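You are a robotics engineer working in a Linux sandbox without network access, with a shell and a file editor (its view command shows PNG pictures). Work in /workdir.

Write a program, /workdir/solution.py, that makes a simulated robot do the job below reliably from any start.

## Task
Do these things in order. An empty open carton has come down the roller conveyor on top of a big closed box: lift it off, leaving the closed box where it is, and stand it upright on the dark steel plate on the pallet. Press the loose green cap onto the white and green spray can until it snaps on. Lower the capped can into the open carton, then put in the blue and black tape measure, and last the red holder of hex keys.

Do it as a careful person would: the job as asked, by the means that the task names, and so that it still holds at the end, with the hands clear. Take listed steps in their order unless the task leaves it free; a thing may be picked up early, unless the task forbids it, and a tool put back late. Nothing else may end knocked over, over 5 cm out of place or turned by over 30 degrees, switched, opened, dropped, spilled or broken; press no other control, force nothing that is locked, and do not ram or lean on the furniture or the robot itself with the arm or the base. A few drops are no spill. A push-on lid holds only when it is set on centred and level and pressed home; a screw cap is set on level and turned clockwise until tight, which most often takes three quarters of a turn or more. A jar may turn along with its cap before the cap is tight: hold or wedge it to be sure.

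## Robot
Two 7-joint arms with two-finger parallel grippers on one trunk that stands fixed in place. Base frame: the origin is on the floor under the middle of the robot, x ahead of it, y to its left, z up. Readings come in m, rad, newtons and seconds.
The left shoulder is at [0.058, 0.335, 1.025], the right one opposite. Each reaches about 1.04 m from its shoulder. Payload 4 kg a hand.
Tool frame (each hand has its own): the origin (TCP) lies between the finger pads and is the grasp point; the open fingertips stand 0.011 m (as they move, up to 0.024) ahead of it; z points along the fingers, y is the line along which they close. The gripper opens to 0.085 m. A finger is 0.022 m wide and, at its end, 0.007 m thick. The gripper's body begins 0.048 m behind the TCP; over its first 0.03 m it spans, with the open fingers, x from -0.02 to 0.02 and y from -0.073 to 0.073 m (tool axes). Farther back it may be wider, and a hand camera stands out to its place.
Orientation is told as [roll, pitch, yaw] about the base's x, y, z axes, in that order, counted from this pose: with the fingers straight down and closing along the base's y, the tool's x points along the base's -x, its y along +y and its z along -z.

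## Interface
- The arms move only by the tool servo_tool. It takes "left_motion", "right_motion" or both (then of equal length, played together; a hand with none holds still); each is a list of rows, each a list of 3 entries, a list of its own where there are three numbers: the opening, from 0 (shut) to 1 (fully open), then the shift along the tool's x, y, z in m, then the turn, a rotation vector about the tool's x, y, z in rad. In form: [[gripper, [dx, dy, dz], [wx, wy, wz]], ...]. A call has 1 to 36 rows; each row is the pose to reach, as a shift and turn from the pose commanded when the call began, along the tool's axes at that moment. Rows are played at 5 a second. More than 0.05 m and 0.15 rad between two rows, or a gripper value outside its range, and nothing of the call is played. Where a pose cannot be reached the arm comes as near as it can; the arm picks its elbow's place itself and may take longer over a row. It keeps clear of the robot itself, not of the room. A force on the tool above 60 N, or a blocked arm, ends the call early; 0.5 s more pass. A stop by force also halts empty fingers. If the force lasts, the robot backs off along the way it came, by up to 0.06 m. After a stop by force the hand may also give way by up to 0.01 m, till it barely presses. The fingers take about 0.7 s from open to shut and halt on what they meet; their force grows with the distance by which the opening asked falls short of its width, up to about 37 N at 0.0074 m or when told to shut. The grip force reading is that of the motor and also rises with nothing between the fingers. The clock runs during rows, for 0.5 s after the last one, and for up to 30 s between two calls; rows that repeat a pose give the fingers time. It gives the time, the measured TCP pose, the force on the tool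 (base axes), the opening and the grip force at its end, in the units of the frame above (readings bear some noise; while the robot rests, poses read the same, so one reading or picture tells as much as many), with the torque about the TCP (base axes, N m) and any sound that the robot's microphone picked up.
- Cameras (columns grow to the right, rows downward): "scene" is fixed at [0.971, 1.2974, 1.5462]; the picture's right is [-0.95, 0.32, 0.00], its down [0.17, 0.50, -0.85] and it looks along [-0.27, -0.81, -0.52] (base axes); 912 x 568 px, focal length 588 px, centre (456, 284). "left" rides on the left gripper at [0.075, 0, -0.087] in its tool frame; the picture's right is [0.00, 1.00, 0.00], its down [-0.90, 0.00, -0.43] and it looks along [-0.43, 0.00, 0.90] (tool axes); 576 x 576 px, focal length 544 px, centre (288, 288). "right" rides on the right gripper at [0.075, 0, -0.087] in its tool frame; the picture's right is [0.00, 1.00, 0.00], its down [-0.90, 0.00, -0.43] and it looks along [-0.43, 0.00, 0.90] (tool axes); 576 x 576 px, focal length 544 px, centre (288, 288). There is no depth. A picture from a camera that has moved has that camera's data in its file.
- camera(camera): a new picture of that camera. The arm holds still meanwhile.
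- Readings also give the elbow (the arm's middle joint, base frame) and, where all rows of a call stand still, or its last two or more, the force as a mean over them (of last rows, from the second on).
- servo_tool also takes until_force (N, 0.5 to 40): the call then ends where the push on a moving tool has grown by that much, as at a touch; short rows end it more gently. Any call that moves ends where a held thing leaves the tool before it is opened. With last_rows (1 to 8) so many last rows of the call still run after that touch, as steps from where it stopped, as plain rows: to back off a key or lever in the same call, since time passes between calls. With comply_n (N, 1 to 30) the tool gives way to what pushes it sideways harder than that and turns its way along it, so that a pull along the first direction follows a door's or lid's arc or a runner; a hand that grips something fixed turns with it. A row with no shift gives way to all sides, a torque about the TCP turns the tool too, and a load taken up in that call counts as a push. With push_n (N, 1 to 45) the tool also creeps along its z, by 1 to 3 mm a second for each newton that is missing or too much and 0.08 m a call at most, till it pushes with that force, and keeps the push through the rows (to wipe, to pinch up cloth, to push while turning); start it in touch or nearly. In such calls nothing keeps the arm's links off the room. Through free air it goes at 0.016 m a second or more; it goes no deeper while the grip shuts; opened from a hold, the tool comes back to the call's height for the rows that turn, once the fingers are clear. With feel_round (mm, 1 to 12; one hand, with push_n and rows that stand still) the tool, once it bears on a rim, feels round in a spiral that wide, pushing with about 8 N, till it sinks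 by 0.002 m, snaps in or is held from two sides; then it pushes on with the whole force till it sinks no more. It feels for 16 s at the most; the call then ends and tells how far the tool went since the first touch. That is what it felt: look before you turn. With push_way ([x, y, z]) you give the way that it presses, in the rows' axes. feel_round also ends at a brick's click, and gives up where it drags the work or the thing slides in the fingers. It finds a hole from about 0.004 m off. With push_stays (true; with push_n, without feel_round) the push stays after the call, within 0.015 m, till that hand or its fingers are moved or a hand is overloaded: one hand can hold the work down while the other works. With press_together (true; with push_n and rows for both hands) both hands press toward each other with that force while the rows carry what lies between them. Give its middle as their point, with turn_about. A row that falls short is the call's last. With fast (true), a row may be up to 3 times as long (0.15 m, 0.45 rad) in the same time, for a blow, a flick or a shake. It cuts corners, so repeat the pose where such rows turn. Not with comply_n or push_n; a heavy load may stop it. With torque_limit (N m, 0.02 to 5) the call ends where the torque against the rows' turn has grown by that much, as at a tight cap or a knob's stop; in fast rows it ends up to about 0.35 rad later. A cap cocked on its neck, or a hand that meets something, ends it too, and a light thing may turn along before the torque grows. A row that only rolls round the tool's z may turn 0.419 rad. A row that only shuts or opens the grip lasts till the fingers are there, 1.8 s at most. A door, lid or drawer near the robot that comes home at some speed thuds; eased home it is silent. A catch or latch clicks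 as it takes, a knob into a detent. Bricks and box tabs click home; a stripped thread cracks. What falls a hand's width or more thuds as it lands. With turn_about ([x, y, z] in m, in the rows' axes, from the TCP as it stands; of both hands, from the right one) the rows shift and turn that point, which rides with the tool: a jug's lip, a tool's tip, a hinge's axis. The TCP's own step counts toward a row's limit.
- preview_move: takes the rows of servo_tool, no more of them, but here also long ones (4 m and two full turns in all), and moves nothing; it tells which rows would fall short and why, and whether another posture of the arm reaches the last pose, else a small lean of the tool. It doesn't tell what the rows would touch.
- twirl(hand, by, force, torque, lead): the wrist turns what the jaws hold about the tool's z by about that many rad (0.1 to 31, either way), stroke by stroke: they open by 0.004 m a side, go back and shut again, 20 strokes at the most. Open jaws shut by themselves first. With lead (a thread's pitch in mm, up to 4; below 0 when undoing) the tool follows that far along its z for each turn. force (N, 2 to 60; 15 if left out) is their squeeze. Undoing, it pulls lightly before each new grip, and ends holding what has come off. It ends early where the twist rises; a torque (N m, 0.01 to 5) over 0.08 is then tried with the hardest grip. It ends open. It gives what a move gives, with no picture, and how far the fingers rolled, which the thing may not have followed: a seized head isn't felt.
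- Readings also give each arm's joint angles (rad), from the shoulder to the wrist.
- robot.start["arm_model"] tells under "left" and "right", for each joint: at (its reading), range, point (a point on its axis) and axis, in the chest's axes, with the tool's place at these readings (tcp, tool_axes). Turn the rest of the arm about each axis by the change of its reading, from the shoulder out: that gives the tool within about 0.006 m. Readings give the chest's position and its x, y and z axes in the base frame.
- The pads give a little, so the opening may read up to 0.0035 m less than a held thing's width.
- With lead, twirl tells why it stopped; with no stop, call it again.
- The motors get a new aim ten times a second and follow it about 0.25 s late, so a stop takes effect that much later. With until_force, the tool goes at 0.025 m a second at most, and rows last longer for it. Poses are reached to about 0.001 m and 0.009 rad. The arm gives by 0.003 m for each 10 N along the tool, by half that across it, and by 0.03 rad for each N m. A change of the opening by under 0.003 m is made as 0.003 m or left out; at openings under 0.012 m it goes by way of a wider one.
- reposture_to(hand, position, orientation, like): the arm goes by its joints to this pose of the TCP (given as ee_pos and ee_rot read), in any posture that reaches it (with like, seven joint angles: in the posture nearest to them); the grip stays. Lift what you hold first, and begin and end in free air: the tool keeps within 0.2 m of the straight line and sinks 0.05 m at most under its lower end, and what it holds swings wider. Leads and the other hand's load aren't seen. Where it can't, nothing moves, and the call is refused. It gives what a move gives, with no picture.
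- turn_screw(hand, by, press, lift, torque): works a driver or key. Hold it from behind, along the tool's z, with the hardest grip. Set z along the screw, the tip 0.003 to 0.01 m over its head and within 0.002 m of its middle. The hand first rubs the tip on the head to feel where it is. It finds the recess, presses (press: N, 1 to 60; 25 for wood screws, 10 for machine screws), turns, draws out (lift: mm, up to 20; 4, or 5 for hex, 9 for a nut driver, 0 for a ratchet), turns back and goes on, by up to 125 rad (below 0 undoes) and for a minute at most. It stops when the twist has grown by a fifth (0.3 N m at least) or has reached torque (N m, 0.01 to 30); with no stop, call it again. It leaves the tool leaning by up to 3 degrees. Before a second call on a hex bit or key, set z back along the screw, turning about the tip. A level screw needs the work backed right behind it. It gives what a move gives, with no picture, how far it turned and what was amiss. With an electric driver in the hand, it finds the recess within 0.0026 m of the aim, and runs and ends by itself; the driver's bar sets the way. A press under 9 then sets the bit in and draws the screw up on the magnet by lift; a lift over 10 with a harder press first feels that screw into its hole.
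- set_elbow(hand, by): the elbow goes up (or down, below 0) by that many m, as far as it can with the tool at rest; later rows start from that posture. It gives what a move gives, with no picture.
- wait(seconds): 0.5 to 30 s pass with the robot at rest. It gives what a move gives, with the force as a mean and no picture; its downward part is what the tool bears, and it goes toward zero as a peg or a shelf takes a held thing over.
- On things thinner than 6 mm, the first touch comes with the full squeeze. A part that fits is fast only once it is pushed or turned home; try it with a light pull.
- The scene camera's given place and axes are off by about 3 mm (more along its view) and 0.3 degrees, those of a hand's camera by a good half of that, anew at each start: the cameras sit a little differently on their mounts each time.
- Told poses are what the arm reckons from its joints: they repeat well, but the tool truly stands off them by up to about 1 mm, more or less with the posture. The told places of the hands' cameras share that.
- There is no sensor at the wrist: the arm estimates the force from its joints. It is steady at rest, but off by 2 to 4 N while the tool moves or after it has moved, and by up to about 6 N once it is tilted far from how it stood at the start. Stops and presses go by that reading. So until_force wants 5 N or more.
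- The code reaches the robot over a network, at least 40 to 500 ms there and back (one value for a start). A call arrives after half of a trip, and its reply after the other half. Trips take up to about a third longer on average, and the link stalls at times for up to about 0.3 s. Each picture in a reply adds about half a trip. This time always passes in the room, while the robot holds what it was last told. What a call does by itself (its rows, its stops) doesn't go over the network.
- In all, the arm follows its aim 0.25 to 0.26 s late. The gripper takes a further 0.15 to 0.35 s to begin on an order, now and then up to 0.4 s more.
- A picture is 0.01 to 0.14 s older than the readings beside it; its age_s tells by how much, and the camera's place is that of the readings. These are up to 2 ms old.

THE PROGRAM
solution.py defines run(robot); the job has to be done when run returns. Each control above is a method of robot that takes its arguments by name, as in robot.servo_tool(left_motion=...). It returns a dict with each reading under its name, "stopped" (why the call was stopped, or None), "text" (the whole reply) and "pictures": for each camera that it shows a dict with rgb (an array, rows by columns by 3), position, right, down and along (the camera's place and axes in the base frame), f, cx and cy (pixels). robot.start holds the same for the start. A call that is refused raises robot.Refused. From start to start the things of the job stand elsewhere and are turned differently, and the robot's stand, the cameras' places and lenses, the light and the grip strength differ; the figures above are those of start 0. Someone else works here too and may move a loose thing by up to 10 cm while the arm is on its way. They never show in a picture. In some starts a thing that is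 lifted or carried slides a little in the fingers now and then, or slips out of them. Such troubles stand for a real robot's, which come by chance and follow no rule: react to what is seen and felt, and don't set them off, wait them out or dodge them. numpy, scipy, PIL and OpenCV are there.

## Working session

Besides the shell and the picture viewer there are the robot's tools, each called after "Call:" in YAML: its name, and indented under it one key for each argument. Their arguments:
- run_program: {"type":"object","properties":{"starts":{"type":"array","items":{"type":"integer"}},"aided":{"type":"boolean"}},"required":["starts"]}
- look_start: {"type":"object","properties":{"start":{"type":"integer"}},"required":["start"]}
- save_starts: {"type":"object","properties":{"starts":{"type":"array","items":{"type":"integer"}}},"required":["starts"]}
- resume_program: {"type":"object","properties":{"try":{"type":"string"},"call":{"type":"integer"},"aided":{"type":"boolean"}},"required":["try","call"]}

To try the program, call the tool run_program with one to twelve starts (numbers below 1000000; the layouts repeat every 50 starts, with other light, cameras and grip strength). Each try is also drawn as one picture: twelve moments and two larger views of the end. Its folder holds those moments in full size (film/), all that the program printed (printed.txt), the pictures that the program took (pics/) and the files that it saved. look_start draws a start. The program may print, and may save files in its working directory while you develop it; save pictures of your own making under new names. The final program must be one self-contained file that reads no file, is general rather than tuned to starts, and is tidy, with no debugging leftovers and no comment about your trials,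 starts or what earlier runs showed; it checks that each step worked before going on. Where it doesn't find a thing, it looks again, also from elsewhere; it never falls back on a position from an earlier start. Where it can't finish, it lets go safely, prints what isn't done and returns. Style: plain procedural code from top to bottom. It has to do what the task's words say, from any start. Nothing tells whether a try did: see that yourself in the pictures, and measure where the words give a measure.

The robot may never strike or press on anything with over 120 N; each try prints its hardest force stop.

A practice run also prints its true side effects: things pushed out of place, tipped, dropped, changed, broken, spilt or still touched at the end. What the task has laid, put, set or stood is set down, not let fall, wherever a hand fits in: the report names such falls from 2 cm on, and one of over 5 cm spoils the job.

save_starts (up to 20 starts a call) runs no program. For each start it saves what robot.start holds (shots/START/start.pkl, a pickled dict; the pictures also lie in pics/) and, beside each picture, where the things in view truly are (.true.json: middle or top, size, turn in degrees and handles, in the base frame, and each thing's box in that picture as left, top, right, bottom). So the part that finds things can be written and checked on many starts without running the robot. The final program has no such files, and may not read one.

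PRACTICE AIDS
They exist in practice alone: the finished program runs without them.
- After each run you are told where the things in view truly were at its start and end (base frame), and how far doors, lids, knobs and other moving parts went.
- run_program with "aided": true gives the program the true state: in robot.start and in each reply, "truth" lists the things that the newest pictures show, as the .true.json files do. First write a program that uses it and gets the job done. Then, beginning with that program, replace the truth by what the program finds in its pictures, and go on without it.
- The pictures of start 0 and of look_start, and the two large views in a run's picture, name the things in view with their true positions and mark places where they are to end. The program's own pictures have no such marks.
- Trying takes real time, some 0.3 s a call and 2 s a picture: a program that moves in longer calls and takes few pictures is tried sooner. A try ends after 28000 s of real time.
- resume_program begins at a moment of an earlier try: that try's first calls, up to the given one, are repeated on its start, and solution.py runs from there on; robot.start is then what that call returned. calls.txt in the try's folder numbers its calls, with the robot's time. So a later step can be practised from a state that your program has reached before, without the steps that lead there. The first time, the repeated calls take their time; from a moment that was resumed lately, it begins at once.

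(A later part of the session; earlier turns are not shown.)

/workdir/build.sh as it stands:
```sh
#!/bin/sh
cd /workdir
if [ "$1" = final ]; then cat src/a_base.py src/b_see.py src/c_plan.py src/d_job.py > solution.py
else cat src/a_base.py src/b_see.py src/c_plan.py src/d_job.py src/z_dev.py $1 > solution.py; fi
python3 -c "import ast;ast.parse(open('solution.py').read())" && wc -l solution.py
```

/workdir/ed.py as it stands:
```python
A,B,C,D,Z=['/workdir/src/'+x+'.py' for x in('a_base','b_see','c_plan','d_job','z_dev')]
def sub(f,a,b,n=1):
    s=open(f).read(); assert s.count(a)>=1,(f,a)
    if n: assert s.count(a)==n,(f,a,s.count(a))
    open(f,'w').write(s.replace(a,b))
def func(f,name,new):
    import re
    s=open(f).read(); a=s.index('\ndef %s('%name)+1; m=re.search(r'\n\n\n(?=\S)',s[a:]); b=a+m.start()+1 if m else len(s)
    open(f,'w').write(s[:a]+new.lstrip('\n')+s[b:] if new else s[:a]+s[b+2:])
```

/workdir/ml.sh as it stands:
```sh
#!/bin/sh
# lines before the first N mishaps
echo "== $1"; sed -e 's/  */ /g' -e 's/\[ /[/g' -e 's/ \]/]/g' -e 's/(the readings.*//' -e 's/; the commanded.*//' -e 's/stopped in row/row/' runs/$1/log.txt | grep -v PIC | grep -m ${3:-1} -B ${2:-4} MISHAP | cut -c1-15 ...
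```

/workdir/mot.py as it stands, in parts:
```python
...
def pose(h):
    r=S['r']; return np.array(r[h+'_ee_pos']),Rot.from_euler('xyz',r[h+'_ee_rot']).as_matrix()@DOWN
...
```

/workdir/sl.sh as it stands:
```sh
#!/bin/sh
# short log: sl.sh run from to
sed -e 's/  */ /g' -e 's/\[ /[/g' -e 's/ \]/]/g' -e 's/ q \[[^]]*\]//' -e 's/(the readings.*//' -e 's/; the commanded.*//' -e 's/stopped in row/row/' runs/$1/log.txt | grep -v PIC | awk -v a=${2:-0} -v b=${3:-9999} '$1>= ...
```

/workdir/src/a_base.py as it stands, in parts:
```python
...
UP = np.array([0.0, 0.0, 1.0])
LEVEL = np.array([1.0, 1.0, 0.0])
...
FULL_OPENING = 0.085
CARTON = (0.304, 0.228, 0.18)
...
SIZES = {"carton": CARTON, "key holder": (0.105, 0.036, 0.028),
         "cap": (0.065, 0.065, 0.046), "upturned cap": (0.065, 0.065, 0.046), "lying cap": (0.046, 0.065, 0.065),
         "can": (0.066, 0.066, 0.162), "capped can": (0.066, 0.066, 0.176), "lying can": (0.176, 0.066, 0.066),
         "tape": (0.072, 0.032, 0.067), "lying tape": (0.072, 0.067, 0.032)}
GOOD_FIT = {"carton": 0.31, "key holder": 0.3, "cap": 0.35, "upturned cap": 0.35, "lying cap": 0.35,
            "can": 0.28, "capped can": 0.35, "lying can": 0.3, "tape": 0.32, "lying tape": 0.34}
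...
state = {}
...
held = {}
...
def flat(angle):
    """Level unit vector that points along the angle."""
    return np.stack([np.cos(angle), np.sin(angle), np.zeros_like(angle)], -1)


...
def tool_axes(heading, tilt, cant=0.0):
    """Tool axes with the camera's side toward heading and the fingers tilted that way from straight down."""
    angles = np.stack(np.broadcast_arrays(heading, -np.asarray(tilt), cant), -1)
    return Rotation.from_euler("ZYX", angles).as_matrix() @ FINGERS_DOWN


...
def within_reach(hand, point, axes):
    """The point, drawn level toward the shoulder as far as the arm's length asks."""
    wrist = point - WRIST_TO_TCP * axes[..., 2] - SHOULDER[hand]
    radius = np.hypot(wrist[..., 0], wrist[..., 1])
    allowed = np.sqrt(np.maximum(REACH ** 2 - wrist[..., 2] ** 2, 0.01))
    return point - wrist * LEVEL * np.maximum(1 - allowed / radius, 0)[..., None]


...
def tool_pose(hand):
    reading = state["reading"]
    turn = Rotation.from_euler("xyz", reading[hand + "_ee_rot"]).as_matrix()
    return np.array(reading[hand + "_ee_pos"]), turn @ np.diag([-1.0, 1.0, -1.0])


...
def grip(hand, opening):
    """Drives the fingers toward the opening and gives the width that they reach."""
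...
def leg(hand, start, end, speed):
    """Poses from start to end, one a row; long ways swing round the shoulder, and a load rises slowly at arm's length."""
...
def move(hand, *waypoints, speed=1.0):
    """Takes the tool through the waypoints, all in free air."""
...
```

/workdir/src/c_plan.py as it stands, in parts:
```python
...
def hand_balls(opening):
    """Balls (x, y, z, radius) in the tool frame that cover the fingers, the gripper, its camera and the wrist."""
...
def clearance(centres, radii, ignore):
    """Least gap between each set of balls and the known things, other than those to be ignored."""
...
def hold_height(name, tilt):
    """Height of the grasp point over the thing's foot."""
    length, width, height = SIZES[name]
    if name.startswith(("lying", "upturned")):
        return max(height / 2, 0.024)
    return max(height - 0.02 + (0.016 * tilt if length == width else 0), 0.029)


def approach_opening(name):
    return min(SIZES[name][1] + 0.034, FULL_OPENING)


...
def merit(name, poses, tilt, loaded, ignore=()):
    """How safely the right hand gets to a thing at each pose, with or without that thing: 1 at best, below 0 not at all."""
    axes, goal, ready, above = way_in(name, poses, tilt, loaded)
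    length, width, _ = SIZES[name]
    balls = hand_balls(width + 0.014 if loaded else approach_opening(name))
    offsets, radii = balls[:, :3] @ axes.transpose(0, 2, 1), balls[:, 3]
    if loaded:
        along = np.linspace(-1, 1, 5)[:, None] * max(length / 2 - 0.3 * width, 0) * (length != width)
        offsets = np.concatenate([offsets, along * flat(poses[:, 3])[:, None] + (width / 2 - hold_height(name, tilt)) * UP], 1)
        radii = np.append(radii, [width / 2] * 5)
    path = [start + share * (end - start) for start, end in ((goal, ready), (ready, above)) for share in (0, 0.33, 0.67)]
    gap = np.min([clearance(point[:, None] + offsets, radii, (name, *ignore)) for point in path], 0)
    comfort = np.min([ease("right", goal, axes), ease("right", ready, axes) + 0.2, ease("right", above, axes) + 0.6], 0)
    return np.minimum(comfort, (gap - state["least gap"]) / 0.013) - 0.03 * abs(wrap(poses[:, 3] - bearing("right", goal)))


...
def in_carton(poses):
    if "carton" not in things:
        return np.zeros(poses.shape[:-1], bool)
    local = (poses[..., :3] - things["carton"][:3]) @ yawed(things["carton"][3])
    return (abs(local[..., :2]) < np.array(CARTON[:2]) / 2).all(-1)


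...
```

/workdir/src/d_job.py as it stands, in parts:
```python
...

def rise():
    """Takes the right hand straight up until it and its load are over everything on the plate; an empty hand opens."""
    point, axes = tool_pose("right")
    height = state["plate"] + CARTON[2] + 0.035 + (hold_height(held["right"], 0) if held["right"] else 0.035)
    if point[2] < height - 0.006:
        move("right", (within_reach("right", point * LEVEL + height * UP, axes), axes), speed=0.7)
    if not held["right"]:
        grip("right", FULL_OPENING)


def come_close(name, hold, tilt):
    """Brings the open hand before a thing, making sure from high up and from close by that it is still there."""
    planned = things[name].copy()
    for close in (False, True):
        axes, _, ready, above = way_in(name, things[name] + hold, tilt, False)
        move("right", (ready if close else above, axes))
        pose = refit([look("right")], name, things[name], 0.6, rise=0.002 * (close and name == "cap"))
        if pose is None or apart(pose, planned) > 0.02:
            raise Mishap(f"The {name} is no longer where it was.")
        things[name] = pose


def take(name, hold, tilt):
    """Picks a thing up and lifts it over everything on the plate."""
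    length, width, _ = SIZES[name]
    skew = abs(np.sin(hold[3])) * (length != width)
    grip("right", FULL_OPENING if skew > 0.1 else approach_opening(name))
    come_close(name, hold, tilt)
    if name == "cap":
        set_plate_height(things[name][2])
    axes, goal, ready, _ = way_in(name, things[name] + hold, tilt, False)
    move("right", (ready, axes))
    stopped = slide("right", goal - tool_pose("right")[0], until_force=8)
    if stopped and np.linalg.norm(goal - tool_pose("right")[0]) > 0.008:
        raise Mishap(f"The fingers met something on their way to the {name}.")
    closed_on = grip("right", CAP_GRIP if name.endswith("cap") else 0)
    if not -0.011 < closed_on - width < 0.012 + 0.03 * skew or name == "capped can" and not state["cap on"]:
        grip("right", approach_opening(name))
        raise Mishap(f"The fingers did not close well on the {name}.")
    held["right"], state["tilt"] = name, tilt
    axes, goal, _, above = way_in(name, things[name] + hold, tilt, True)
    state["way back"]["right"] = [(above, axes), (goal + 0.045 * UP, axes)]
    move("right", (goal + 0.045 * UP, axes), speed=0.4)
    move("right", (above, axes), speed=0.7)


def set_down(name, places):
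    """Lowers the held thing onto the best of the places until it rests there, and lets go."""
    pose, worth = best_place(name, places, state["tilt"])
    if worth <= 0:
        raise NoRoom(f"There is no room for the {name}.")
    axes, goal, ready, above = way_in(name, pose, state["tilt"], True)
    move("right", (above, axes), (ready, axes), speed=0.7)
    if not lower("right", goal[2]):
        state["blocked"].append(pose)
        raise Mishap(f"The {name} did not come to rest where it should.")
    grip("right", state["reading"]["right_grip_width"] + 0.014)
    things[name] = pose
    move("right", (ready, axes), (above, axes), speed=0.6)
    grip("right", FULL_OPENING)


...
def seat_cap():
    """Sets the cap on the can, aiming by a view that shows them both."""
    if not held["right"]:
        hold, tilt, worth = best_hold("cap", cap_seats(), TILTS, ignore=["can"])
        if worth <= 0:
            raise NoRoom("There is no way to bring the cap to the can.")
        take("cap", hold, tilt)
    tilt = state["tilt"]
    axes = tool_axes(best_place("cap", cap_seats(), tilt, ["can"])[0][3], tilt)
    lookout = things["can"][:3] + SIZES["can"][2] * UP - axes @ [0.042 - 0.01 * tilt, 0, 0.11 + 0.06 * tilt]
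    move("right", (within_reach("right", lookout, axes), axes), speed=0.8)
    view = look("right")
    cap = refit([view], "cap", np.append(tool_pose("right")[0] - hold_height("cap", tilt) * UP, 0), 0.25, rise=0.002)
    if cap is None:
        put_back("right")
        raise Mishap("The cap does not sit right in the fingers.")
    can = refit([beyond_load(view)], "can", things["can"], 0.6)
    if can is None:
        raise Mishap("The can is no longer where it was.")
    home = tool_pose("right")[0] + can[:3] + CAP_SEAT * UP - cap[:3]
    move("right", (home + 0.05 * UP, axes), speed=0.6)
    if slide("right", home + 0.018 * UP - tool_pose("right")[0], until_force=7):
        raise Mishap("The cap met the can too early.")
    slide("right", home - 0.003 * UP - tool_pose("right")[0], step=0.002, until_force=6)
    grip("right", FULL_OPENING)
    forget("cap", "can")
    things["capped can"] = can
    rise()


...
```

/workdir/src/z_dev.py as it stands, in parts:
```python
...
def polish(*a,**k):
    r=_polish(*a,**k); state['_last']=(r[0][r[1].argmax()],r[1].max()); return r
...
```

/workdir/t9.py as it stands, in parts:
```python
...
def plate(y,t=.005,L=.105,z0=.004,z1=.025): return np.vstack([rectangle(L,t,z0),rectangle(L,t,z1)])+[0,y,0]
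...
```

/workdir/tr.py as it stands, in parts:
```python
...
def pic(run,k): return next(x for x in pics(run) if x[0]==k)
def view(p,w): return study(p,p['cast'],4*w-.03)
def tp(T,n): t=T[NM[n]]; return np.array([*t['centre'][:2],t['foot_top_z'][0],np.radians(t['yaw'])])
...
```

View /workdir/v/m.png

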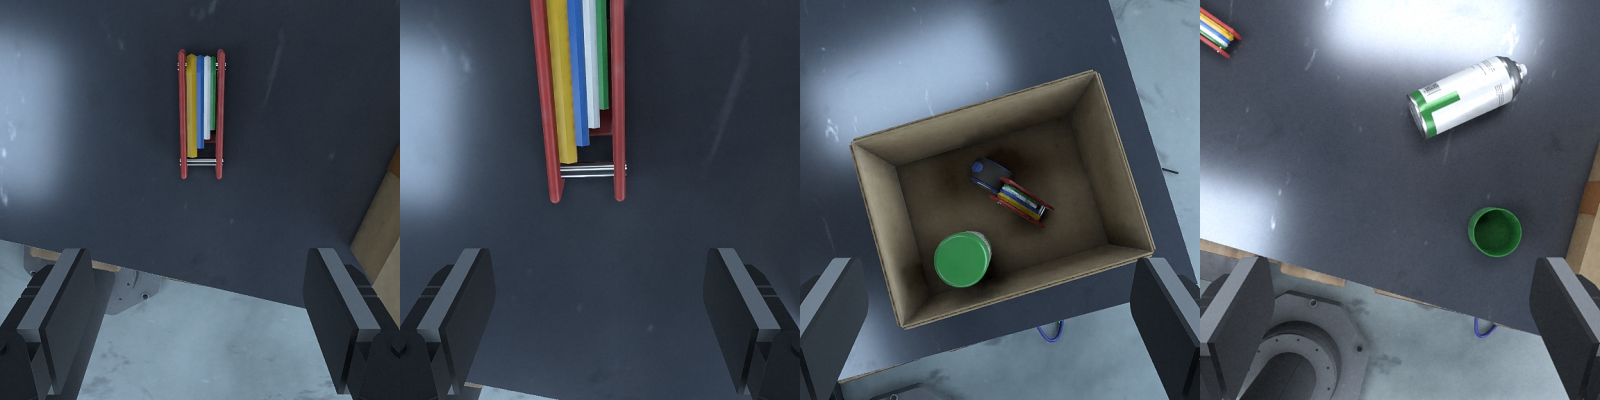

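```bash
cd /workdir && cp -r src src_v3 && cat > e3.py <<'E'
from ed import *
func(C,'way_in','''
def free_height(name):
    """Tool height at which the hand, with that thing in it or with none, passes over everything on the plate."""
    return state["plate"] + CARTON[2] + 0.035 + (hold_height(name, 0) if name else 0.035)


def way_in(name, poses, tilt, loaded):
    """The tool's axes and its points at a thing's poses, just before them and up in free air."""
    axes = tool_axes(poses[..., 3], tilt)
    goal = poses[..., :3] + hold_height(name, tilt) * UP
    top = free_height(name if loaded else None)
    if loaded:
        ready = goal + np.where(in_carton(poses), top - goal[..., 2], 0.045)[..., None] * UP
    else:
        ready = goal - 0.075 * axes[..., 2]
    above = within_reach("right", ready + np.maximum(top - ready[..., 2:], 0) * UP, axes)
    return axes, goal, ready, above


def bulk(name, axes, tilt, loaded):
    """Offsets from the TCP and radii of balls that cover the hand at each of the axes, and the foot of its load."""
    length, width, _ = SIZES[name]
    balls = hand_balls(width + 0.014 if loaded else approach_opening(name))
    offsets, radii = balls[:, :3] @ axes.transpose(0, 2, 1), balls[:, 3]
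    if not loaded:
        return offsets, radii
    along = np.linspace(-1, 1, 5)[:, None] * max(length / 2 - 0.3 * width, 0) * (length != width)
    load = along * np.cross(UP, axes[:, :, 1])[:, None] + (width / 2 - hold_height(name, tilt)) * UP
    return np.concatenate([offsets, load], 1), np.append(radii, [width / 2] * 5)
''')
sub(C,'''    length, width, _ = SIZES[name]
    balls = hand_balls(width + 0.014 if loaded else approach_opening(name))
    offsets, radii = balls[:, :3] @ axes.transpose(0, 2, 1), balls[:, 3]
    if loaded:
        along = np.linspace(-1, 1, 5)[:, None] * max(length / 2 - 0.3 * width, 0) * (length != width)
        offsets = np.concatenate([offsets, along * flat(poses[:, 3])[:, None] + (width / 2 - hold_height(name, tilt)) * UP], 1)
        radii = np.append(radii, [width / 2] * 5)
''','''    offsets, radii = bulk(name, axes, tilt, loaded)
''')
func(D,'rise','''
def rise():
    """Takes the right hand straight up until it and its load are over everything on the plate; an empty hand opens."""
    point, axes = tool_pose("right")
    height = free_height(held["right"])
    if point[2] < height - 0.006:
        move("right", (within_reach("right", point * LEVEL + height * UP, axes), axes), speed=0.7)
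    if not held["right"]:
        grip("right", FULL_OPENING)


def carry(end):
    """Takes the right hand's load to a tool pose, no higher over the plate than the things along the way ask."""
    name, start = held["right"], tool_pose("right")
    points, axes = map(np.array, zip(start, *leg("right", start, (end[0] * LEVEL + start[0][2] * UP, end[1]), 0.7)))
    offsets, radii = bulk(name, axes, state["tilt"], True)
    heights = np.linspace(start[0][2], max(start[0][2], free_height(name)), 18)
    in_the_way = [clearance((points * LEVEL + (height + 0.04) * UP)[:, None] + offsets, radii, [name]) < 0.07 for height in heights[:-1]]
    needed = np.maximum.accumulate(heights[np.sum(in_the_way, 0)])
    points[:, 2] = np.append(needed[1:], needed[-1])
    move("right", *zip(points, axes), end, speed=0.75)
''')
sub(D,'"""Picks a thing up and lifts it over everything on the plate."""','"""Grips a thing and lifts it off what it rests on."""')
sub(D,'''    move("right", (goal + 0.045 * UP, axes), speed=0.4)
    move("right", (above, axes), speed=0.7)
''','''    move("right", (goal + 0.045 * UP, axes), speed=0.4)
''')
sub(D,'''    move("right", (above, axes), (ready, axes), speed=0.7)
    if not lower''','''    carry((ready, axes))
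    if not lower''')
sub(D,'''    move("right", (within_reach("right", lookout, axes), axes), speed=0.8)''','''    carry((within_reach("right", lookout, axes), axes))''')
func(D,'refit','''
def refit(views, name, pose, least, rise=0.0, sweep=0.0):
    """The thing's pose, refined near the given one even where much of it is out of sight; None if it isn't there.

    rise is the doubt about its height, and sweep how far it is also sought along its length.
    """
    length, width, _ = SIZES[name]
    spread = np.array([0.004, 0.004, rise, 0.03 * (length != width)])
    seeds = pose + np.outer(np.linspace(-sweep, sweep, 9 if sweep else 3), [*flat(pose[3]), 0])
    poses, fits = polish(views, name, seeds, spread, 0.002, least, 6)
    poses, fits = polish(views, name, poses[np.argsort(-fits)[:3]], spread / 3, 0.001, least)
    return poses[fits.argmax()] if fits.max() >= 0.75 * GOOD_FIT[name] else None
''')
sub(D,'''rise=0.002 * (close and name == "cap"))''','''rise=0.002 * (close and name == "cap"), sweep=0.06)''')
E
python3 e3.py; ./build.sh; cat tm.py; cat > t13.py <<'E'
from tr import *
n,h,p,T,w=pic('028_start15',133); v=view(p,w)
print(tp(T,'key holder'), refit([v],'key holder',np.array([.681,-.191,.727,.228]),.6,sweep=.06))
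E
python3 t13.py
```

```text
1209 solution.py
import sys,time
from lib import *
exec(''.join(open('src/'+f).read() for f in('a_base.py','b_see.py','c_plan.py')))
NM={'cap':'lid','can':'chain lube can','tape':'tape measure','key holder':'hex key set','lying can':'chain lube can','lying tape':'tape measure','carton':'open cardboard box'}
def setup(s):
    T=truth(s);R,o=room(s); things.clear(); state['plate']=.728; state['retries']=0; state['least gap']=.002; state['blocked']=[]
    things['cap']=np.array([*(R@[-.035,-.145,0]+o)[:2],.728,0])
    for n in('can','tape','key holder'): things[n]=np.array([*T[NM[n]]['centre'][:2],.728,np.radians(T[NM[n]]['yaw'])])
    rows,cols=np.mgrid[-MAP_HALF:MAP_HALF,-MAP_HALF:MAP_HALF]*MAP_CELL; c=things['cap'][:3].copy()
    P=c+np.dstack([cols,rows,0*rows]); Q=(P-o)@R; d=P-SHOULDER['right']; r=np.hypot(d[...,0],d[...,1]); az=np.degrees(np.arctan2(d[...,1],d[...,0]))
    m=(Q[...,0]>-.115)&(Q[...,1]<-.07)&(Q[...,1]>-1.05)&(r>.33)&(r<1)&(az>-88)
    for p in things.values(): m&=apart(P,p)>.06
    state['steel']=(c,cv2.distanceTransform(m.astype(np.uint8),cv2.DIST_L2,5)*MAP_CELL); return R,o
TT=[0,8,15,22,30,38,45]
if __name__=='__main__':
  for s in (map(int,sys.argv[1:]) if sys.argv[1:] else range(50)):
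    R,o=setup(s); t0=time.time()
    things['carton']=carton_stand(); m=things['carton'][:3]; h=things['carton'][3]
    out='%2d r%.2f h%4.0f|'%(s,apart(m,SHOULDER['right']),np.degrees(wrap(h-bearing('right',m))))
    h,t,w=best_hold('cap',cap_seats(),TT,ignore=['can']); out+='cap t%2.0f %.1f|'%(np.degrees(t),w)
    W_=[w]; things['capped can']=things.pop('can'); del things['cap']
    for n in('capped can','tape','key holder'):
        h,t,w=best_hold(n,carton_places(n),TT)
        if w<=0 or w<.25 and apart(things[n],SHOULDER['right'])>.68:
            h,t,w=best_hold(n,near_places(n),FAR_TILTS,SKEWS); p,w2=best_place(n,near_places(n),t); out+='FETCH t%.0f s%.0f %.1f r%.2f '%(np.degrees(t),np.degrees(wrap(2*h[3]))/2,w,apart(p,SHOULDER['right'])); things[n]=p; W_.append(w)
            h,t,w=best_hold(n,carton_places(n),TT)
        p,w2=best_place(n,carton_places(n),t); things[n]=p; W_.append(w)
        l=(p[:3]-things['carton'][:3])@yawed(things['carton'][3])
        out+='%s t%2.0f %.1f (%3.0f %2.0f)|'%(n[:3],np.degrees(t),w,l[0]*100,l[1]*100)
    if min(W_)<.5 or sys.argv[1:]: print(out)
  print(time.time()-t0)
[ 0.736  -0.166   0.728  -2.8798] [ 0.7237 -0.1703  0.727   0.2652]
```

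Call:
run_program:
  starts: [39,32,36,37,20,11,33,44,18,23,15,2]
  aided: true

```text
start 39: the program ran to its end; ended at 203 s after 89 calls; force stops 0; side effects: none; picture: runs/029_start39/film.png
truly, at the start (base frame, m): open cardboard box middle [0.922, 0.478, 0.93], turned -135.0 degrees; steel plate top [0.629, -0.912, 0.728], turned -135.0 degrees; chain lube can middle [0.687, -0.327, 0.809], turned -57.0 degrees; tape measure middle [0.658, -0.546, 0.761], turned 168.0 degrees; hex key set middle [0.459, -0.518, 0.742], turned 170.0 degrees; cardboard box middle [0.926, 0.477, 0.695], turned -135.0 degrees
truly, at the end (base frame, m): open cardboard box middle [0.286, -0.828, 0.818], turned 98.0 degrees; steel plate top [0.629, -0.912, 0.728], turned -135.0 degrees; chain lube can middle [0.687, -0.327, 0.809], turned -57.0 degrees; tape measure middle [0.658, -0.546, 0.761], turned 168.0 degrees; hex key set middle [0.459, -0.518, 0.742], turned 170.0 degrees; cardboard box middle [0.926, 0.477, 0.695], turned -135.0 degrees
The carton slipped out of the right hand.
The carton did not come to rest on the plate.
The carton did not come to rest on the plate.
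The carton did not come to rest on the plate.
The carton did not come to rest on the plate.
The carton did not come to rest on the plate.
The carton did not come to rest on the plate.
The carton did not come to rest on the plate.
The carton did not come to rest on the plate.
The carton did not come to rest on the plate.
Not done: moving the carton, capping the can, packing the can, packing the tape measure, packing the hex keys

start 32: the program ran to its end; ended at 478 s after 217 calls; force stops 0; side effects: none; picture: runs/029_start32/film.png
truly, at the start (base frame, m): open cardboard box middle [0.314, 0.89, 0.93], turned -90.0 degrees; steel plate top [1.09, -0.3, 0.728], turned -90.0 degrees; chain lube can middle [0.636, -0.194, 0.809], turned -93.0 degrees; tape measure middle [0.919, 0.093, 0.761], turned -149.0 degrees; hex key set middle [0.808, 0.136, 0.742], turned 69.0 degrees; cardboard box middle [0.317, 0.892, 0.695], turned -90.0 degrees
truly, at the end (base frame, m): open cardboard box middle [0.692, -0.528, 0.818], turned 89.0 degrees; steel plate top [1.09, -0.3, 0.728], turned -90.0 degrees; chain lube can middle [0.632, -0.462, 0.815], turned -108.0 degrees; tape measure middle [0.641, -0.595, 0.767], turned 179.0 degrees; hex key set middle [0.735, -0.522, 0.748], turned 44.0 degrees; cardboard box middle [0.317, 0.892, 0.695], turned -90.0 degrees; lid middle [0.632, -0.462, 0.887], turned -135.0 degrees
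The tape slipped out of the right hand.
The tape slipped out of the right hand.
The tape slipped out of the right hand.
The key holder slipped out of the right hand.
All done.

start 36: the program ran to its end; ended at 320 s after 141 calls; force stops 0; side effects: none; picture: runs/029_start36/film.png
truly, at the start (base frame, m): open cardboard box middle [0.922, 0.478, 0.93], turned -135.0 degrees; steel plate top [0.63, -0.912, 0.728], turned -135.0 degrees; chain lube can middle [0.453, -0.415, 0.809], turned -7.0 degrees; tape measure middle [0.774, -0.39, 0.761], turned -3.0 degrees; hex key set middle [0.524, -0.597, 0.742], turned -148.0 degrees; cardboard box middle [0.926, 0.477, 0.695], turned -135.0 degrees
truly, at the end (base frame, m): open cardboard box middle [0.305, -0.814, 0.818], turned 109.0 degrees; steel plate top [0.63, -0.912, 0.728], turned -135.0 degrees; chain lube can middle [0.32, -0.724, 0.815], turned -18.0 degrees; tape measure middle [0.344, -0.856, 0.767], turned -115.0 degrees; hex key set middle [0.278, -0.808, 0.748], turned 109.0 degrees; cardboard box middle [0.926, 0.478, 0.695], turned -135.0 degrees; lid middle [0.32, -0.724, 0.887], turned -172.0 degrees
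The tape slipped out of the right hand.
All done.

start 37: the program ran to its end; ended at 366 s after 132 calls; force stops 0; side effects: tape measure was dropped, not set down; tape measure was let fall 18 cm into its place; picture: runs/029_start37/film.png
truly, at the start (base frame, m): open cardboard box middle [0.922, 0.478, 0.93], turned -135.0 degrees; steel plate top [0.63, -0.912, 0.728], turned -135.0 degrees; chain lube can middle [0.531, -0.435, 0.809], turned -82.0 degrees; tape measure middle [0.621, -0.478, 0.761], turned -129.0 degrees; hex key set middle [0.77, -0.477, 0.742], turned 4.0 degrees; cardboard box middle [0.926, 0.477, 0.695], turned -135.0 degrees
truly, at the end (base frame, m): open cardboard box middle [0.29, -0.823, 0.818], turned 89.0 degrees; steel plate top [0.63, -0.912, 0.728], turned -135.0 degrees; chain lube can middle [0.337, -0.741, 0.815], turned -112.0 degrees; tape measure middle [0.27, -0.874, 0.75], turned 126.0 degrees; hex key set middle [0.77, -0.477, 0.742], turned 4.0 degrees; cardboard box middle [0.926, 0.477, 0.695], turned -135.0 degrees; lid middle [0.337, -0.741, 0.887], turned 166.0 degrees
The tape did not come to rest where it should.
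The tape did not come to rest where it should.
The tape did not come to rest where it should.
The tape did not come to rest where it should.
The tape did not come to rest where it should.
The tape did not come to rest where it should.
The tape did not come to rest where it should.
The tape did not come to rest where it should.
The tape did not come to rest where it should.
The tape slipped out of the right hand.
Not done: packing the tape measure, packing the hex keys

start 20: the program ran to its end; ended at 332 s after 156 calls; force stops 0; side effects: none; picture: runs/029_start20/film.png
truly, at the start (base frame, m): open cardboard box middle [0.922, 0.478, 0.93], turned -135.0 degrees; steel plate top [0.63, -0.912, 0.728], turned -135.0 degrees; chain lube can middle [0.545, -0.503, 0.809], turned -70.0 degrees; tape measure middle [0.68, -0.423, 0.761], turned -122.0 degrees; hex key set middle [0.792, -0.506, 0.742], turned -155.0 degrees; cardboard box middle [0.926, 0.477, 0.695], turned -135.0 degrees
truly, at the end (base frame, m): open cardboard box middle [0.289, -0.822, 0.818], turned 100.0 degrees; steel plate top [0.63, -0.912, 0.728], turned -135.0 degrees; chain lube can middle [0.323, -0.737, 0.815], turned -90.0 degrees; tape measure middle [0.332, -0.859, 0.767], turned 54.0 degrees; hex key set middle [0.265, -0.842, 0.748], turned 100.0 degrees; cardboard box middle [0.926, 0.477, 0.695], turned -135.0 degrees; lid middle [0.323, -0.737, 0.887], turned 177.0 degrees
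The carton slipped out of the right hand.
The carton slipped out of the right hand.
All done.

start 11: the program ran to its end; ended at 336 s after 162 calls; force stops 0; side effects: none; picture: runs/029_start11/film.png
truly, at the start (base frame, m): open cardboard box middle [0.922, 0.478, 0.93], turned -135.0 degrees; steel plate top [0.63, -0.912, 0.728], turned -135.0 degrees; chain lube can middle [0.559, -0.435, 0.809], turned 125.0 degrees; tape measure middle [0.746, -0.459, 0.761], turned 98.0 degrees; hex key set middle [0.601, -0.568, 0.742], turned 140.0 degrees; cardboard box middle [0.926, 0.477, 0.695], turned -135.0 degrees
truly, at the end (base frame, m): open cardboard box middle [0.288, -0.832, 0.818], turned 89.0 degrees; steel plate top [0.63, -0.912, 0.728], turned -135.0 degrees; chain lube can middle [0.331, -0.751, 0.815], turned 94.0 degrees; tape measure middle [0.296, -0.905, 0.767], turned 45.0 degrees; hex key set middle [0.265, -0.819, 0.748], turned 89.0 degrees; cardboard box middle [0.926, 0.477, 0.695], turned -135.0 degrees; lid middle [0.331, -0.751, 0.887], turned 175.0 degrees
The cap slipped out of the right hand.
The key holder slipped out of the right hand.
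All done.

start 33: the program ran to its end; ended at 322 s after 146 calls; force stops 0; side effects: none; picture: runs/029_start33/film.png
truly, at the start (base frame, m): open cardboard box middle [0.264, 0.99, 0.93], turned -90.0 degrees; steel plate top [1.04, -0.2, 0.728], turned -90.0 degrees; chain lube can middle [0.704, -0.087, 0.809], turned 88.0 degrees; tape measure middle [0.693, 0.054, 0.761], turned 16.0 degrees; hex key set middle [0.497, -0.067, 0.742], turned 24.0 degrees; cardboard box middle [0.267, 0.992, 0.695], turned -90.0 degrees
truly, at the end (base frame, m): open cardboard box middle [0.649, -0.464, 0.818], turned 89.0 degrees; steel plate top [1.04, -0.2, 0.728], turned -90.0 degrees; chain lube can middle [0.591, -0.403, 0.815], turned 73.0 degrees; tape measure middle [0.626, -0.524, 0.767], turned -46.0 degrees; hex key set middle [0.673, -0.465, 0.748], turned -91.0 degrees; cardboard box middle [0.267, 0.992, 0.695], turned -90.0 degrees; lid middle [0.591, -0.403, 0.887], turned -37.0 degrees
The cap slipped out of the right hand.
All done.

start 44: the program ran to its end; ended at 303 s after 124 calls; force stops 0; side effects: none; picture: runs/029_start44/film.png
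truly, at the start (base frame, m): open cardboard box middle [0.922, 0.478, 0.93], turned -135.0 degrees; chain lube can middle [0.639, -0.525, 0.809], turned -118.0 degrees; tape measure middle [0.793, -0.47, 0.761], turned 129.0 degrees; hex key set middle [0.706, -0.348, 0.742], turned 64.0 degrees; cardboard box middle [0.926, 0.477, 0.695], turned -135.0 degrees
truly, at the end (base frame, m): open cardboard box middle [0.29, -0.827, 0.818], turned 89.0 degrees; steel plate top [0.63, -0.912, 0.728], turned -135.0 degrees; chain lube can middle [0.337, -0.747, 0.815], turned -149.0 degrees; tape measure middle [0.295, -0.896, 0.767], turned 44.0 degrees; hex key set middle [0.267, -0.814, 0.748], turned -91.0 degrees; cardboard box middle [0.926, 0.477, 0.695], turned -135.0 degrees; lid middle [0.337, -0.747, 0.887], turned 167.0 degrees
All done.

start 18: the program ran to its end; ended at 546 s after 301 calls; force stops 0; side effects: lube on the floor; lube/cap on the floor; lube was dropped, not set down; picture: runs/029_start18/film.png
truly, at the start (base frame, m): open cardboard box middle [0.922, 0.478, 0.93], turned -135.0 degrees; steel plate top [0.63, -0.912, 0.728], turned -135.0 degrees; chain lube can middle [0.431, -0.467, 0.809], turned -141.0 degrees; tape measure middle [0.541, -0.453, 0.761], turned 30.0 degrees; hex key set middle [0.743, -0.45, 0.742], turned -69.0 degrees; cardboard box middle [0.926, 0.477, 0.695], turned -135.0 degrees
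truly, at the end (base frame, m): open cardboard box middle [0.289, -0.821, 0.818], turned 89.0 degrees; steel plate top [0.63, -0.912, 0.728], turned -135.0 degrees; tape measure middle [0.544, -0.454, 0.761], turned 32.0 degrees; hex key set middle [0.743, -0.45, 0.742], turned -69.0 degrees; cardboard box middle [0.926, 0.477, 0.695], turned -135.0 degrees
The capped can slipped out of the right hand.
The capped can is nowhere to be seen.
The capped can is nowhere to be seen.
The capped can is nowhere to be seen.
The capped can is nowhere to be seen.
The capped can is nowhere to be seen.
The capped can is nowhere to be seen.
The capped can is nowhere to be seen.
The capped can is nowhere to be seen.
The capped can is nowhere to be seen.
Not done: packing the can, packing the tape measure, packing the hex keys

start 23: the program ran to its end; ended at 281 s after 124 calls; force stops 0; side effects: none; picture: runs/029_start23/film.png
truly, at the start (base frame, m): open cardboard box middle [0.922, 0.478, 0.93], turned -135.0 degrees; steel plate top [0.63, -0.912, 0.728], turned -135.0 degrees; chain lube can middle [0.405, -0.508, 0.809], turned -43.0 degrees; tape measure middle [0.731, -0.509, 0.761], turned 171.0 degrees; hex key set middle [0.617, -0.508, 0.742], turned -128.0 degrees; cardboard box middle [0.926, 0.477, 0.695], turned -135.0 degrees
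truly, at the end (base frame, m): open cardboard box middle [0.289, -0.829, 0.818], turned 89.0 degrees; steel plate top [0.63, -0.912, 0.728], turned -135.0 degrees; chain lube can middle [0.334, -0.748, 0.815], turned -59.0 degrees; tape measure middle [0.311, -0.882, 0.767], turned 44.0 degrees; hex key set middle [0.264, -0.815, 0.748], turned 89.0 degrees; cardboard box middle [0.926, 0.477, 0.695], turned -135.0 degrees; lid middle [0.334, -0.748, 0.887], turned 168.0 degrees
All done.

start 15: the program ran to its end; ended at 301 s after 141 calls; force stops 0; side effects: none; picture: runs/029_start15/film.png
truly, at the start (base frame, m): open cardboard box middle [0.314, 0.89, 0.93], turned -90.0 degrees; steel plate top [1.09, -0.3, 0.728], turned -90.0 degrees; chain lube can middle [0.538, -0.158, 0.809], turned 70.0 degrees; tape measure middle [0.759, -0.108, 0.761], turned 0.0 degrees; hex key set middle [0.881, -0.15, 0.742], turned -91.0 degrees; cardboard box middle [0.317, 0.892, 0.695], turned -90.0 degrees
truly, at the end (base frame, m): open cardboard box middle [0.691, -0.532, 0.818], turned 89.0 degrees; steel plate top [1.09, -0.3, 0.728], turned -90.0 degrees; chain lube can middle [0.63, -0.465, 0.815], turned 54.0 degrees; tape measure middle [0.736, -0.526, 0.767], turned 45.0 degrees; hex key set middle [0.65, -0.599, 0.748], turned -136.0 degrees; cardboard box middle [0.317, 0.892, 0.695], turned -90.0 degrees; lid middle [0.63, -0.465, 0.887], turned -136.0 degrees
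All done.

start 2: the program ran to its end; ended at 311 s after 142 calls; force stops 0; side effects: none; picture: runs/029_start2/film.png
truly, at the start (base frame, m): open cardboard box middle [0.922, 0.478, 0.93], turned -135.0 degrees; steel plate top [0.63, -0.912, 0.728], turned -135.0 degrees; chain lube can middle [0.506, -0.539, 0.809], turned -80.0 degrees; tape measure middle [0.851, -0.486, 0.761], turned -113.0 degrees; hex key set middle [0.734, -0.591, 0.742], turned -25.0 degrees; cardboard box middle [0.926, 0.477, 0.695], turned -135.0 degrees
truly, at the end (base frame, m): open cardboard box middle [0.29, -0.829, 0.818], turned 89.0 degrees; steel plate top [0.63, -0.912, 0.728], turned -135.0 degrees; chain lube can middle [0.333, -0.748, 0.815], turned -95.0 degrees; tape measure middle [0.321, -0.871, 0.767], turned 45.0 degrees; hex key set middle [0.262, -0.821, 0.748], turned 0.0 degrees; cardboard box middle [0.926, 0.477, 0.695], turned -135.0 degrees; lid middle [0.333, -0.748, 0.887], turned 166.0 degrees
All done.
```

```bash
cd /workdir && ./sl.sh 029_start39 86 135 150 | grep -v "detect"; echo; ./sl.sh 029_start37 225 275 150 | head -40; ./sl.sh 029_start37 345 366 150;  echo; ./ml.sh 029_start18 6 1
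```

```text
 87.2 #35 servo l 4 [0.42 0.057 1.186] w0.0600/0 F [-1. 1. 1.] 
 91.7 #36 repos l 0 [0.383 0.66 1.2] w0.0600/0 F [1. -2. 1.] 
 99.1 #37 servo r 35 [0.169 -0.844 1.084] w0.0000/16 F [-2. 0. 0.] thud row 33 (right hand): the held thing left the tool
 100.9 #38 wait r 0 [0.169 -0.844 1.083] w0.0000/16 F [-2. 0. 0.] 
 100.9 MISHAP The carton slipped out of the right hand.
 102.5 #39 servo r 1 [0.169 -0.844 1.083] w0.0600/0 F [-2. 0. 0.] 
 104.2 #40 servo r 4 [0.163 -0.81 1.178] w0.0600/0 F [-2. -0. 0.] 
 106.5 #41 repos r 0 [0.384 -0.66 1.2] w0.0600/0 F [-2. -1. 1.] 
 109.0 #42 repos r 0 [0.135 -0.689 1.473] w0.0600/0 F [-2. 1. 1.] 
 112.2 #44 repos r 0 [0.316 -0.797 1.262] w0.0600/0 F [-2. -0. 1.] 
 117.5 #46 repos r 0 [0.193 -0.768 1.075] w0.0600/0 F [-2. -1. 1.] 
 118.8 #47 servo r 2 [0.199 -0.791 1.009] w0.0600/0 F [-2. 1. 0.] 
 118.8 refit carton 0.64 [0.323 -0.806 0.731 4.909] err [1.3 -0.3 3.] yaw 0 tilt 0
 120.9 #49 servo r 3 [0.203 -0.806 0.947] w0.0600/0 F [-2. 0. 1.] 
 124.4 #50 servo r 13 [0.208 -0.83 0.887] w0.0600/0 F [-2. -0. 1.] 
 126.2 #51 servo r 1 [0.208 -0.83 0.887] w0.0131/20 F [-3. -0. 1.] 
 127.6 #52 servo r 3 [0.198 -0.832 0.917] w0.0091/20 F [-1. -2. 0.] 
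 129.8 #53 servo r 7 [0.178 -0.837 1.098] w0.0091/20 F [-1. -0. -2.] 
 132.1 #54 servo r 7 [0.172 -0.844 0.936] w0.0091/20 F [-2. -0. -1.] 
 134.2 #55 servo r 8 [0.172 -0.845 0.917] w0.0091/20 F [-2. 2. 2.] row 7 (right hand): the force on the tool changed by as much as was asked

 229.4 #99 servo r 28 [0.326 -0.855 0.99] w0.0320/21 F [-1. 1. -2.] 
 237.3 #100 servo r 36 [0.326 -0.855 0.815] w0.0320/20 F [0. 1. 4.] 
 238.4 #101 servo r 4 [0.326 -0.855 0.815] w0.0320/21 F [-1. 0. -1.] row 3 (right hand): the force on the tool changed by as much as was asked
 238.4 MISHAP The tape did not come to rest where it should.
 240.3 #102 servo r 6 [0.326 -0.854 0.988] w0.0320/20 F [-0. 2. -3.] 
 245.4 #103 servo r 19 [0.245 -0.749 0.989] w0.0320/21 F [0. 1. -4.] 
 253.4 #104 servo r 36 [0.245 -0.75 0.815] w0.0320/21 F [0. 0. -2.] row 36 (right hand): the force on the tool changed by as much as was asked
 253.4 MISHAP The tape did not come to rest where it should.
 255.3 #105 servo r 6 [0.245 -0.748 0.989] w0.0320/20 F [0. 1. -4.] 
 258.7 #106 servo r 11 [0.245 -0.817 0.99] w0.0320/20 F [-0. 2. -3.] 
 266.7 #107 servo r 36 [0.245 -0.817 0.815] w0.0320/21 F [-1. 0. -1.] row 36 (right hand): the force on the tool changed by as much as was asked
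 266.7 MISHAP The tape did not come to rest where it should.
 268.6 #108 servo r 6 [0.245 -0.816 0.989] w0.0320/21 F [0. 0. -4.] 
 270.7 #109 servo r 5 [0.245 -0.884 0.989] w0.0320/21 F [-0. 1. -2.] 
 348.9 #125 servo r 36 [0.342 -0.893 0.822] w0.0320/20 F [2. 1. -2.] row 36 (right hand): the force on the tool changed by as much as was asked
 348.9 MISHAP The tape did not come to rest where it should.
 351.5 #126 servo r 6 [0.342 -0.892 0.99] w0.0320/21 F [-0. 1. -3.] 
 357.6 #127 servo r 35 [0.296 -0.84 0.99] w0.0000/17 F [1. 1. 0.] thud row 25 (right hand): the held thing left the tool
 359.2 #128 wait r 0 [0.296 -0.84 0.99] w0.0000/17 F [0. 0. -0.] 
 359.2 MISHAP The tape slipped out of the right hand.
 359.2 STEP clear_hands
 361.0 #129 servo r 1 [0.296 -0.84 0.99] w0.0852/0 F [0. 0. -0.] 
 362.4 #130 servo r 1 [0.296 -0.84 0.99] w0.0604/0 F [0. 0. -0.] 
 363.9 #131 servo r 4 [0.296 -0.839 1.09] w0.0604/0 F [1. -0. 0.] 

== 029_start18
 160.5 #76 servo r 1 [0.432 -0.467 0.958] w0.0848/0 F [-0. 0. 1.] q [-0.5 0.3 -0.2 1.8 0.1 1. 0.] 
 164.3 #77 servo r 16 [0.432 -0.467 0.883] w0.0848/0 F [-1. 1. -0.] q [-0.5 0.4 -0.2 1.9 0.1 0.8 -0.] 
 166.2 #78 servo r 1 [0.433 -0.467 0.883] w0.0653/30 F [-1. -0. -1.] q [-0.5 0.4 -0.2 1.9 0.1 0.8 -0.] 
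 167.4 #79 servo r 3 [0.432 -0.466 0.927] w0.0653/30 F [0. 0. -3.] q [-0.5 0.4 -0.2 1.8 0.1 0.9 -0.] 
 169.6 #80 servo r 15 [0.426 -0.537 1.054] w0.0132/2 F [-1. 0. 0.] q [-0.6 0.3 -0.1 1.5 0. 1.4 0.1] thud row 6 (right hand): the held thing left the t
 171.2 #81 wait r 0 [0.426 -0.537 1.054] w0.0000/22 F [-2. -1. 0.] q [-0.6 0.3 -0.2 1.5 0. 1.4 0.1] thud, thud 
 171.2 MISHAP The capped can slipped out of the right hand.
```

```bash
cd /workdir && cat > t14.py <<'E'
import re,glob,collections,numpy as np
S=collections.defaultdict(lambda:dict(f=[],runs=0,slips=0,rest=[]))
for f in sorted(glob.glob('runs/02[4-9]*/log.txt')+glob.glob('runs/0[3-9]*/log.txt')):
    s=int(f.split('start')[1].split('/')[0]); d=S[s]; d['runs']+=1
    L=[l for l in open(f) if 'PIC' not in l]; gz=None
    for i,l in enumerate(L):
        if 'slipped' in l: d['slips']+=1
        m=re.search(r'servo r (\d+) \[([^\]]*)\] w([\d.]+)/(\d+)',l)
        if not m: continue
        n=int(m[1]); p=list(map(float,m[2].split())); w=float(m[3]); F=int(m[4])
        if n==1 and F>15 and .03<w<.075:
            gz=p[2]; gw=w
            if w<.04: d['f'].append(F)
        if gz and n==18 and 'as was asked' in l and F>15: d['rest'].append('%s%d'%({32:'t',36:'k',65:'c',66:'c'}.get(round(gw*1000),'?'),round((p[2]-gz)*1000))); gz=None
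for s,d in sorted(S.items(),key=lambda x:np.median(x[1]['f'] or [0])): print(s,np.median(d['f'] or [0]),'runs',d['runs'],'slips',d['slips'],*d['rest'])
E
python3 t14.py; for f in runs/029*/log.txt; do grep -v PIC $f | grep -B3 "MISHAP.*slipped" | grep -v -e '^--' -e ' wait ' | sed -e 's/  */ /g' -e 's/\[ /[/g' -e 's/ \]/]/g' -e 's/ q \[[^]]*\]//' -e 's/stopped in //' -e 's/(right.*//' -e 's/ F \[[^]]*\]//' -e 's/servo r//' | paste - - - | sed -e "s|^|$(echo $f | cut -d/ -f2) |" -e 's/[0-9.]* MISHAP The//' -e 's/slipped out of the.*//' ; done | cut -c1-170
```

```text
26 0.0 runs 1 slips 0
6 0.0 runs 1 slips 0
39 0.0 runs 2 slips 4
14 21.0 runs 1 slips 0 c-214 t7 k7
36 21.0 runs 2 slips 6 c7 t6 k15 c6 t6 k10
37 21.0 runs 2 slips 4 c6 ?6 k0 k11 c6
23 22.5 runs 2 slips 1 c-215 ?5 k6 c6 t5 k11
28 23.0 runs 1 slips 0 c6 t6 k6
32 24.0 runs 3 slips 8 c7 t1 t6 k28
3 26.0 runs 1 slips 0 c6 t6 k11
11 28.0 runs 2 slips 5 c6 t13 k9 c7 t10 k10
44 28.0 runs 2 slips 1 c6 t6 k16 c6 t11 k-209
41 28.5 runs 1 slips 0 c6 t7 k6
21 29.0 runs 2 slips 0 c5 t6 k6 c6 t6 k6
18 29.5 runs 3 slips 2 c6 t0 k7
34 31.0 runs 4 slips 0 c5 t6 c6 t0 k-2 k7 c6 t6 k0 k6
24 32.5 runs 1 slips 0 t6 k0
1 33.0 runs 1 slips 0 c7 t6 k6
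45 33.5 runs 1 slips 0 c6 t6 k6
29 35.0 runs 1 slips 0 t6 k6
25 38.0 runs 1 slips 0 c6
47 38.0 runs 1 slips 0 c5 t11 k6
30 38.5 runs 1 slips 0 c6
5 40.0 runs 1 slips 0 c6 t13 k5
42 40.0 runs 1 slips 0 c6 t0 t6 k6
4 40.5 runs 1 slips 0 c6 t6 k7
33 41.0 runs 2 slips 4 c6 t6 k0 c6 t15 k6
43 41.0 runs 1 slips 1 c7 t6 k12
2 42.0 runs 3 slips 0 c0 c6 t6 k5 c6 t-1 t6 k6
15 42.0 runs 3 slips 0 c6 t6 k0 k4 c6 t6 k0 k6
46 43.0 runs 1 slips 0 c6 t6 k0 k7
19 44.0 runs 1 slips 1 c0 ?0 k0 k6
20 44.0 runs 2 slips 5 c10 k6 c5 t11 k6
31 45.0 runs 1 slips 0 c6 ?6 k6
029_start11  129.2 #54  3 [0.574 -0.263 0.801] w0.0620/9 	 131.3 #55  13 [0.551 -0.331 0.946] w0.0584/0 thud row 8 	  cap 
029_start11  280.7 #133  1 [0.601 -0.568 0.756] w0.0360/27 	 282.2 #134  3 [0.602 -0.569 0.801] w0.0000/22 row 3 	  key holder 
029_start18  167.4 #79  3 [0.432 -0.466 0.927] w0.0653/30 	 169.6 #80  15 [0.426 -0.537 1.054] w0.0132/2 thud row 6 	  capped can 
029_start20  84.4 #36 repos l 0 [0.383 0.661 1.2] w0.0600/0 	 91.2 #37  35 [0.196 -0.84 1.092] w0.0000/36 row 32 	  carton 
029_start20  120.0 #53  7 [0.215 -0.834 1.1] w0.0133/44 	 121.2 #54  8 [0.17 -0.844 1.069] w0.0000/31 thud row 4 	  carton 
029_start32  258.8 #115  3 [0.6 -0.08 0.819] w0.0320/25 	 261.7 #116  26 [0.655 -0.214 0.881] w0.0000/20 row 9 	  tape 
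029_start32  295.6 #134  3 [0.65 -0.193 0.819] w0.0320/25 	 298.1 #135  21 [0.665 -0.248 0.956] w0.0000/16 thud row 7 	  tape 
029_start32  329.4 #152  1 [0.622 -0.233 0.774] w0.0320/24 	 331.0 #153  3 [0.623 -0.232 0.819] w0.0000/20 row 3 	  tape 
029_start32  411.2 #188  7 [0.804 0.124 0.8] w0.0360/24 	 413.1 #189  11 [0.706 0.06 0.801] w0.0032/2 row 5 	  key holder 
029_start33  128.6 #56  3 [0.541 0.22 0.8] w0.0621/11 	 132.6 #57  19 [0.634 -0.101 0.951] w0.0592/0 thud row 17 	  cap 
029_start36  212.9 #95  3 [0.777 -0.39 0.818] w0.0320/21 	 216.9 #96  31 [0.622 -0.689 0.819] w0.0000/16 row 14 	  tape 
029_start37  351.5 #126  6 [0.342 -0.892 0.99] w0.0320/21 	 357.6 #127  35 [0.296 -0.84 0.99] w0.0000/17 thud row 25 	  tape 
029_start39  91.7 #36 repos l 0 [0.383 0.66 1.2] w0.0600/0 	 99.1 #37  35 [0.169 -0.844 1.084] w0.0000/16 thud row 33 	  carton 
```

```bash
cd /workdir && cat > t15.py <<'E'
import re,glob,numpy as np
for f in sorted(glob.glob('runs/0[12]*/log.txt')):
    L=[l for l in open(f) if 'PIC' not in l]
    for i,l in enumerate(L):
        if 'MISHAP' in l and re.search('DROP of the (capped|lying) can|(capped|lying) can slipped',l):
            p=next(np.array(list(map(float,m[1].split()))) for k in range(i,0,-1) for m in [re.search(r'(?:servo|wait) r \d+ \[([^\]]*)\]',L[k])] if m)
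            out='none'
            for k in range(i,min(i+40,len(L))):
                m=re.search(r'detect (capped can|lying can) ([\d.]+) \[([^\]]*)\]',L[k])
                if m and float(m[2])>.35:
                    q=np.array(list(map(float,m[3].split()))); out='%s moved %.0f cm'%(m[1],100*np.linalg.norm(q[:2]-p[:2])); break
            print(f.split('/')[1],'forced' if 'DROP' in l else 'REAL','lying' if 'lying' in l else '',p.round(2),'fall %.0f'%((p[2]-(.761 if 'lying' in l else .884))*100),out)
E
python3 t15.py
```

```text
024_start44 REAL  [ 0.64 -0.53  0.93] fall 5 capped can moved 1 cm
025_start14 forced  [ 0.34 -0.74  1.08] fall 20 capped can moved 0 cm
025_start19 forced  [ 0.6  -0.4   1.08] fall 20 capped can moved 0 cm
025_start2 forced  [ 0.33 -0.74  1.1 ] fall 22 lying can moved 7 cm
025_start20 forced  [ 0.55 -0.5   1.1 ] fall 21 lying can moved 18 cm
025_start20 REAL lying [ 0.39 -0.47  0.81] fall 5 lying can moved 1 cm
025_start21 forced  [ 0.36 -0.74  1.1 ] fall 22 lying can moved 19 cm
025_start23 forced  [ 0.33 -0.74  1.08] fall 20 capped can moved 0 cm
025_start34 forced  [ 0.82 -0.15  1.11] fall 22 lying can moved 17 cm
026_start18 forced  [ 0.43 -0.47  1.1 ] fall 21 lying can moved 19 cm
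026_start2 forced  [ 0.51 -0.54  1.1 ] fall 21 capped can moved 0 cm
026_start24 forced  [ 0.29 -0.79  1.08] fall 20 capped can moved 2 cm
026_start25 forced  [ 0.55 -0.56  1.1 ] fall 21 lying can moved 19 cm
026_start29 forced  [ 0.33 -0.74  1.1 ] fall 21 lying can moved 15 cm
026_start30 forced  [ 0.34 -0.66  1.1 ] fall 21 lying can moved 38 cm
026_start31 forced  [ 0.53 -0.56  1.1 ] fall 21 lying can moved 19 cm
026_start33 forced  [ 0.67 -0.1   1.1 ] fall 22 lying can moved 16 cm
026_start34 forced  [ 0.82 -0.15  1.11] fall 22 capped can moved 0 cm
028_start32 REAL  [ 0.64 -0.2   1.1 ] fall 22 none
028_start39 REAL  [ 0.69 -0.33  0.93] fall 4 capped can moved 1 cm
028_start39 REAL  [ 0.68 -0.34  0.93] fall 5 capped can moved 0 cm
028_start39 REAL  [ 0.68 -0.34  1.02] fall 14 none
029_start18 REAL  [ 0.43 -0.54  1.05] fall 17 none
```

```bash
cd /workdir && ls runs/029_start18; sed -n 76,82p runs/029_start18/calls.txt | cut -c1-300; sed -n 109,114p runs/028_start39/calls.txt | cut -c1-200;  sed -n 93,98p runs/028_start32/calls.txt | cut -c1-200
```

```text
calls.txt
film
film.png
log.txt
pics
pics.pkl
printed.txt
solution.py
76 160.5 s servo_tool
77 164.3 s servo_tool
78 166.2 s servo_tool
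79 167.4 s servo_tool
80 169.6 s servo_tool
81 171.2 s wait
82 173.1 s servo_tool
109 241.4 s servo_tool
110 245.4 s servo_tool
111 247.6 s servo_tool
112 249.0 s servo_tool
113 250.7 s servo_tool
114 252.6 s wait
93 211.8 s servo_tool
94 215.6 s servo_tool
95 217.6 s servo_tool
96 219.0 s servo_tool
97 221.1 s servo_tool
98 222.9 s wait
```

```bash
cd /workdir && cat > x2.py <<'E'
import numpy as np
OPEN=0.0
def run(robot):
    g=OPEN/0.085
    def rows(n,dz): return [[g,[0,0,-dz*(i+1)/n],[0,0,0]] for i in range(n)]
    def p(r): print(round(r['time'],1),np.round(r['right_ee_pos'],3),r['right_grip_width'],r['right_finger_force'],r.get('heard'),r['stopped']); return r['stopped'] or r['right_finger_force']<3
    def see():
        for k in range(6):
            r=robot.camera(camera='scene')
            print([(t['name'][:5],np.round(t['centre'],3).tolist(),t.get('tilt'),t['yaw']) for t in r.get('truth',[]) if t['name'] in('chain lube can','lid')])
    p(robot.servo_tool(right_motion=rows(1,0)))
    if p(robot.servo_tool(right_motion=rows(3,.045))) or p(robot.servo_tool(right_motion=rows(6,.17))): see()
    else: print('held')
E
cp x2.py solution.py
```

```text
(no output)
```

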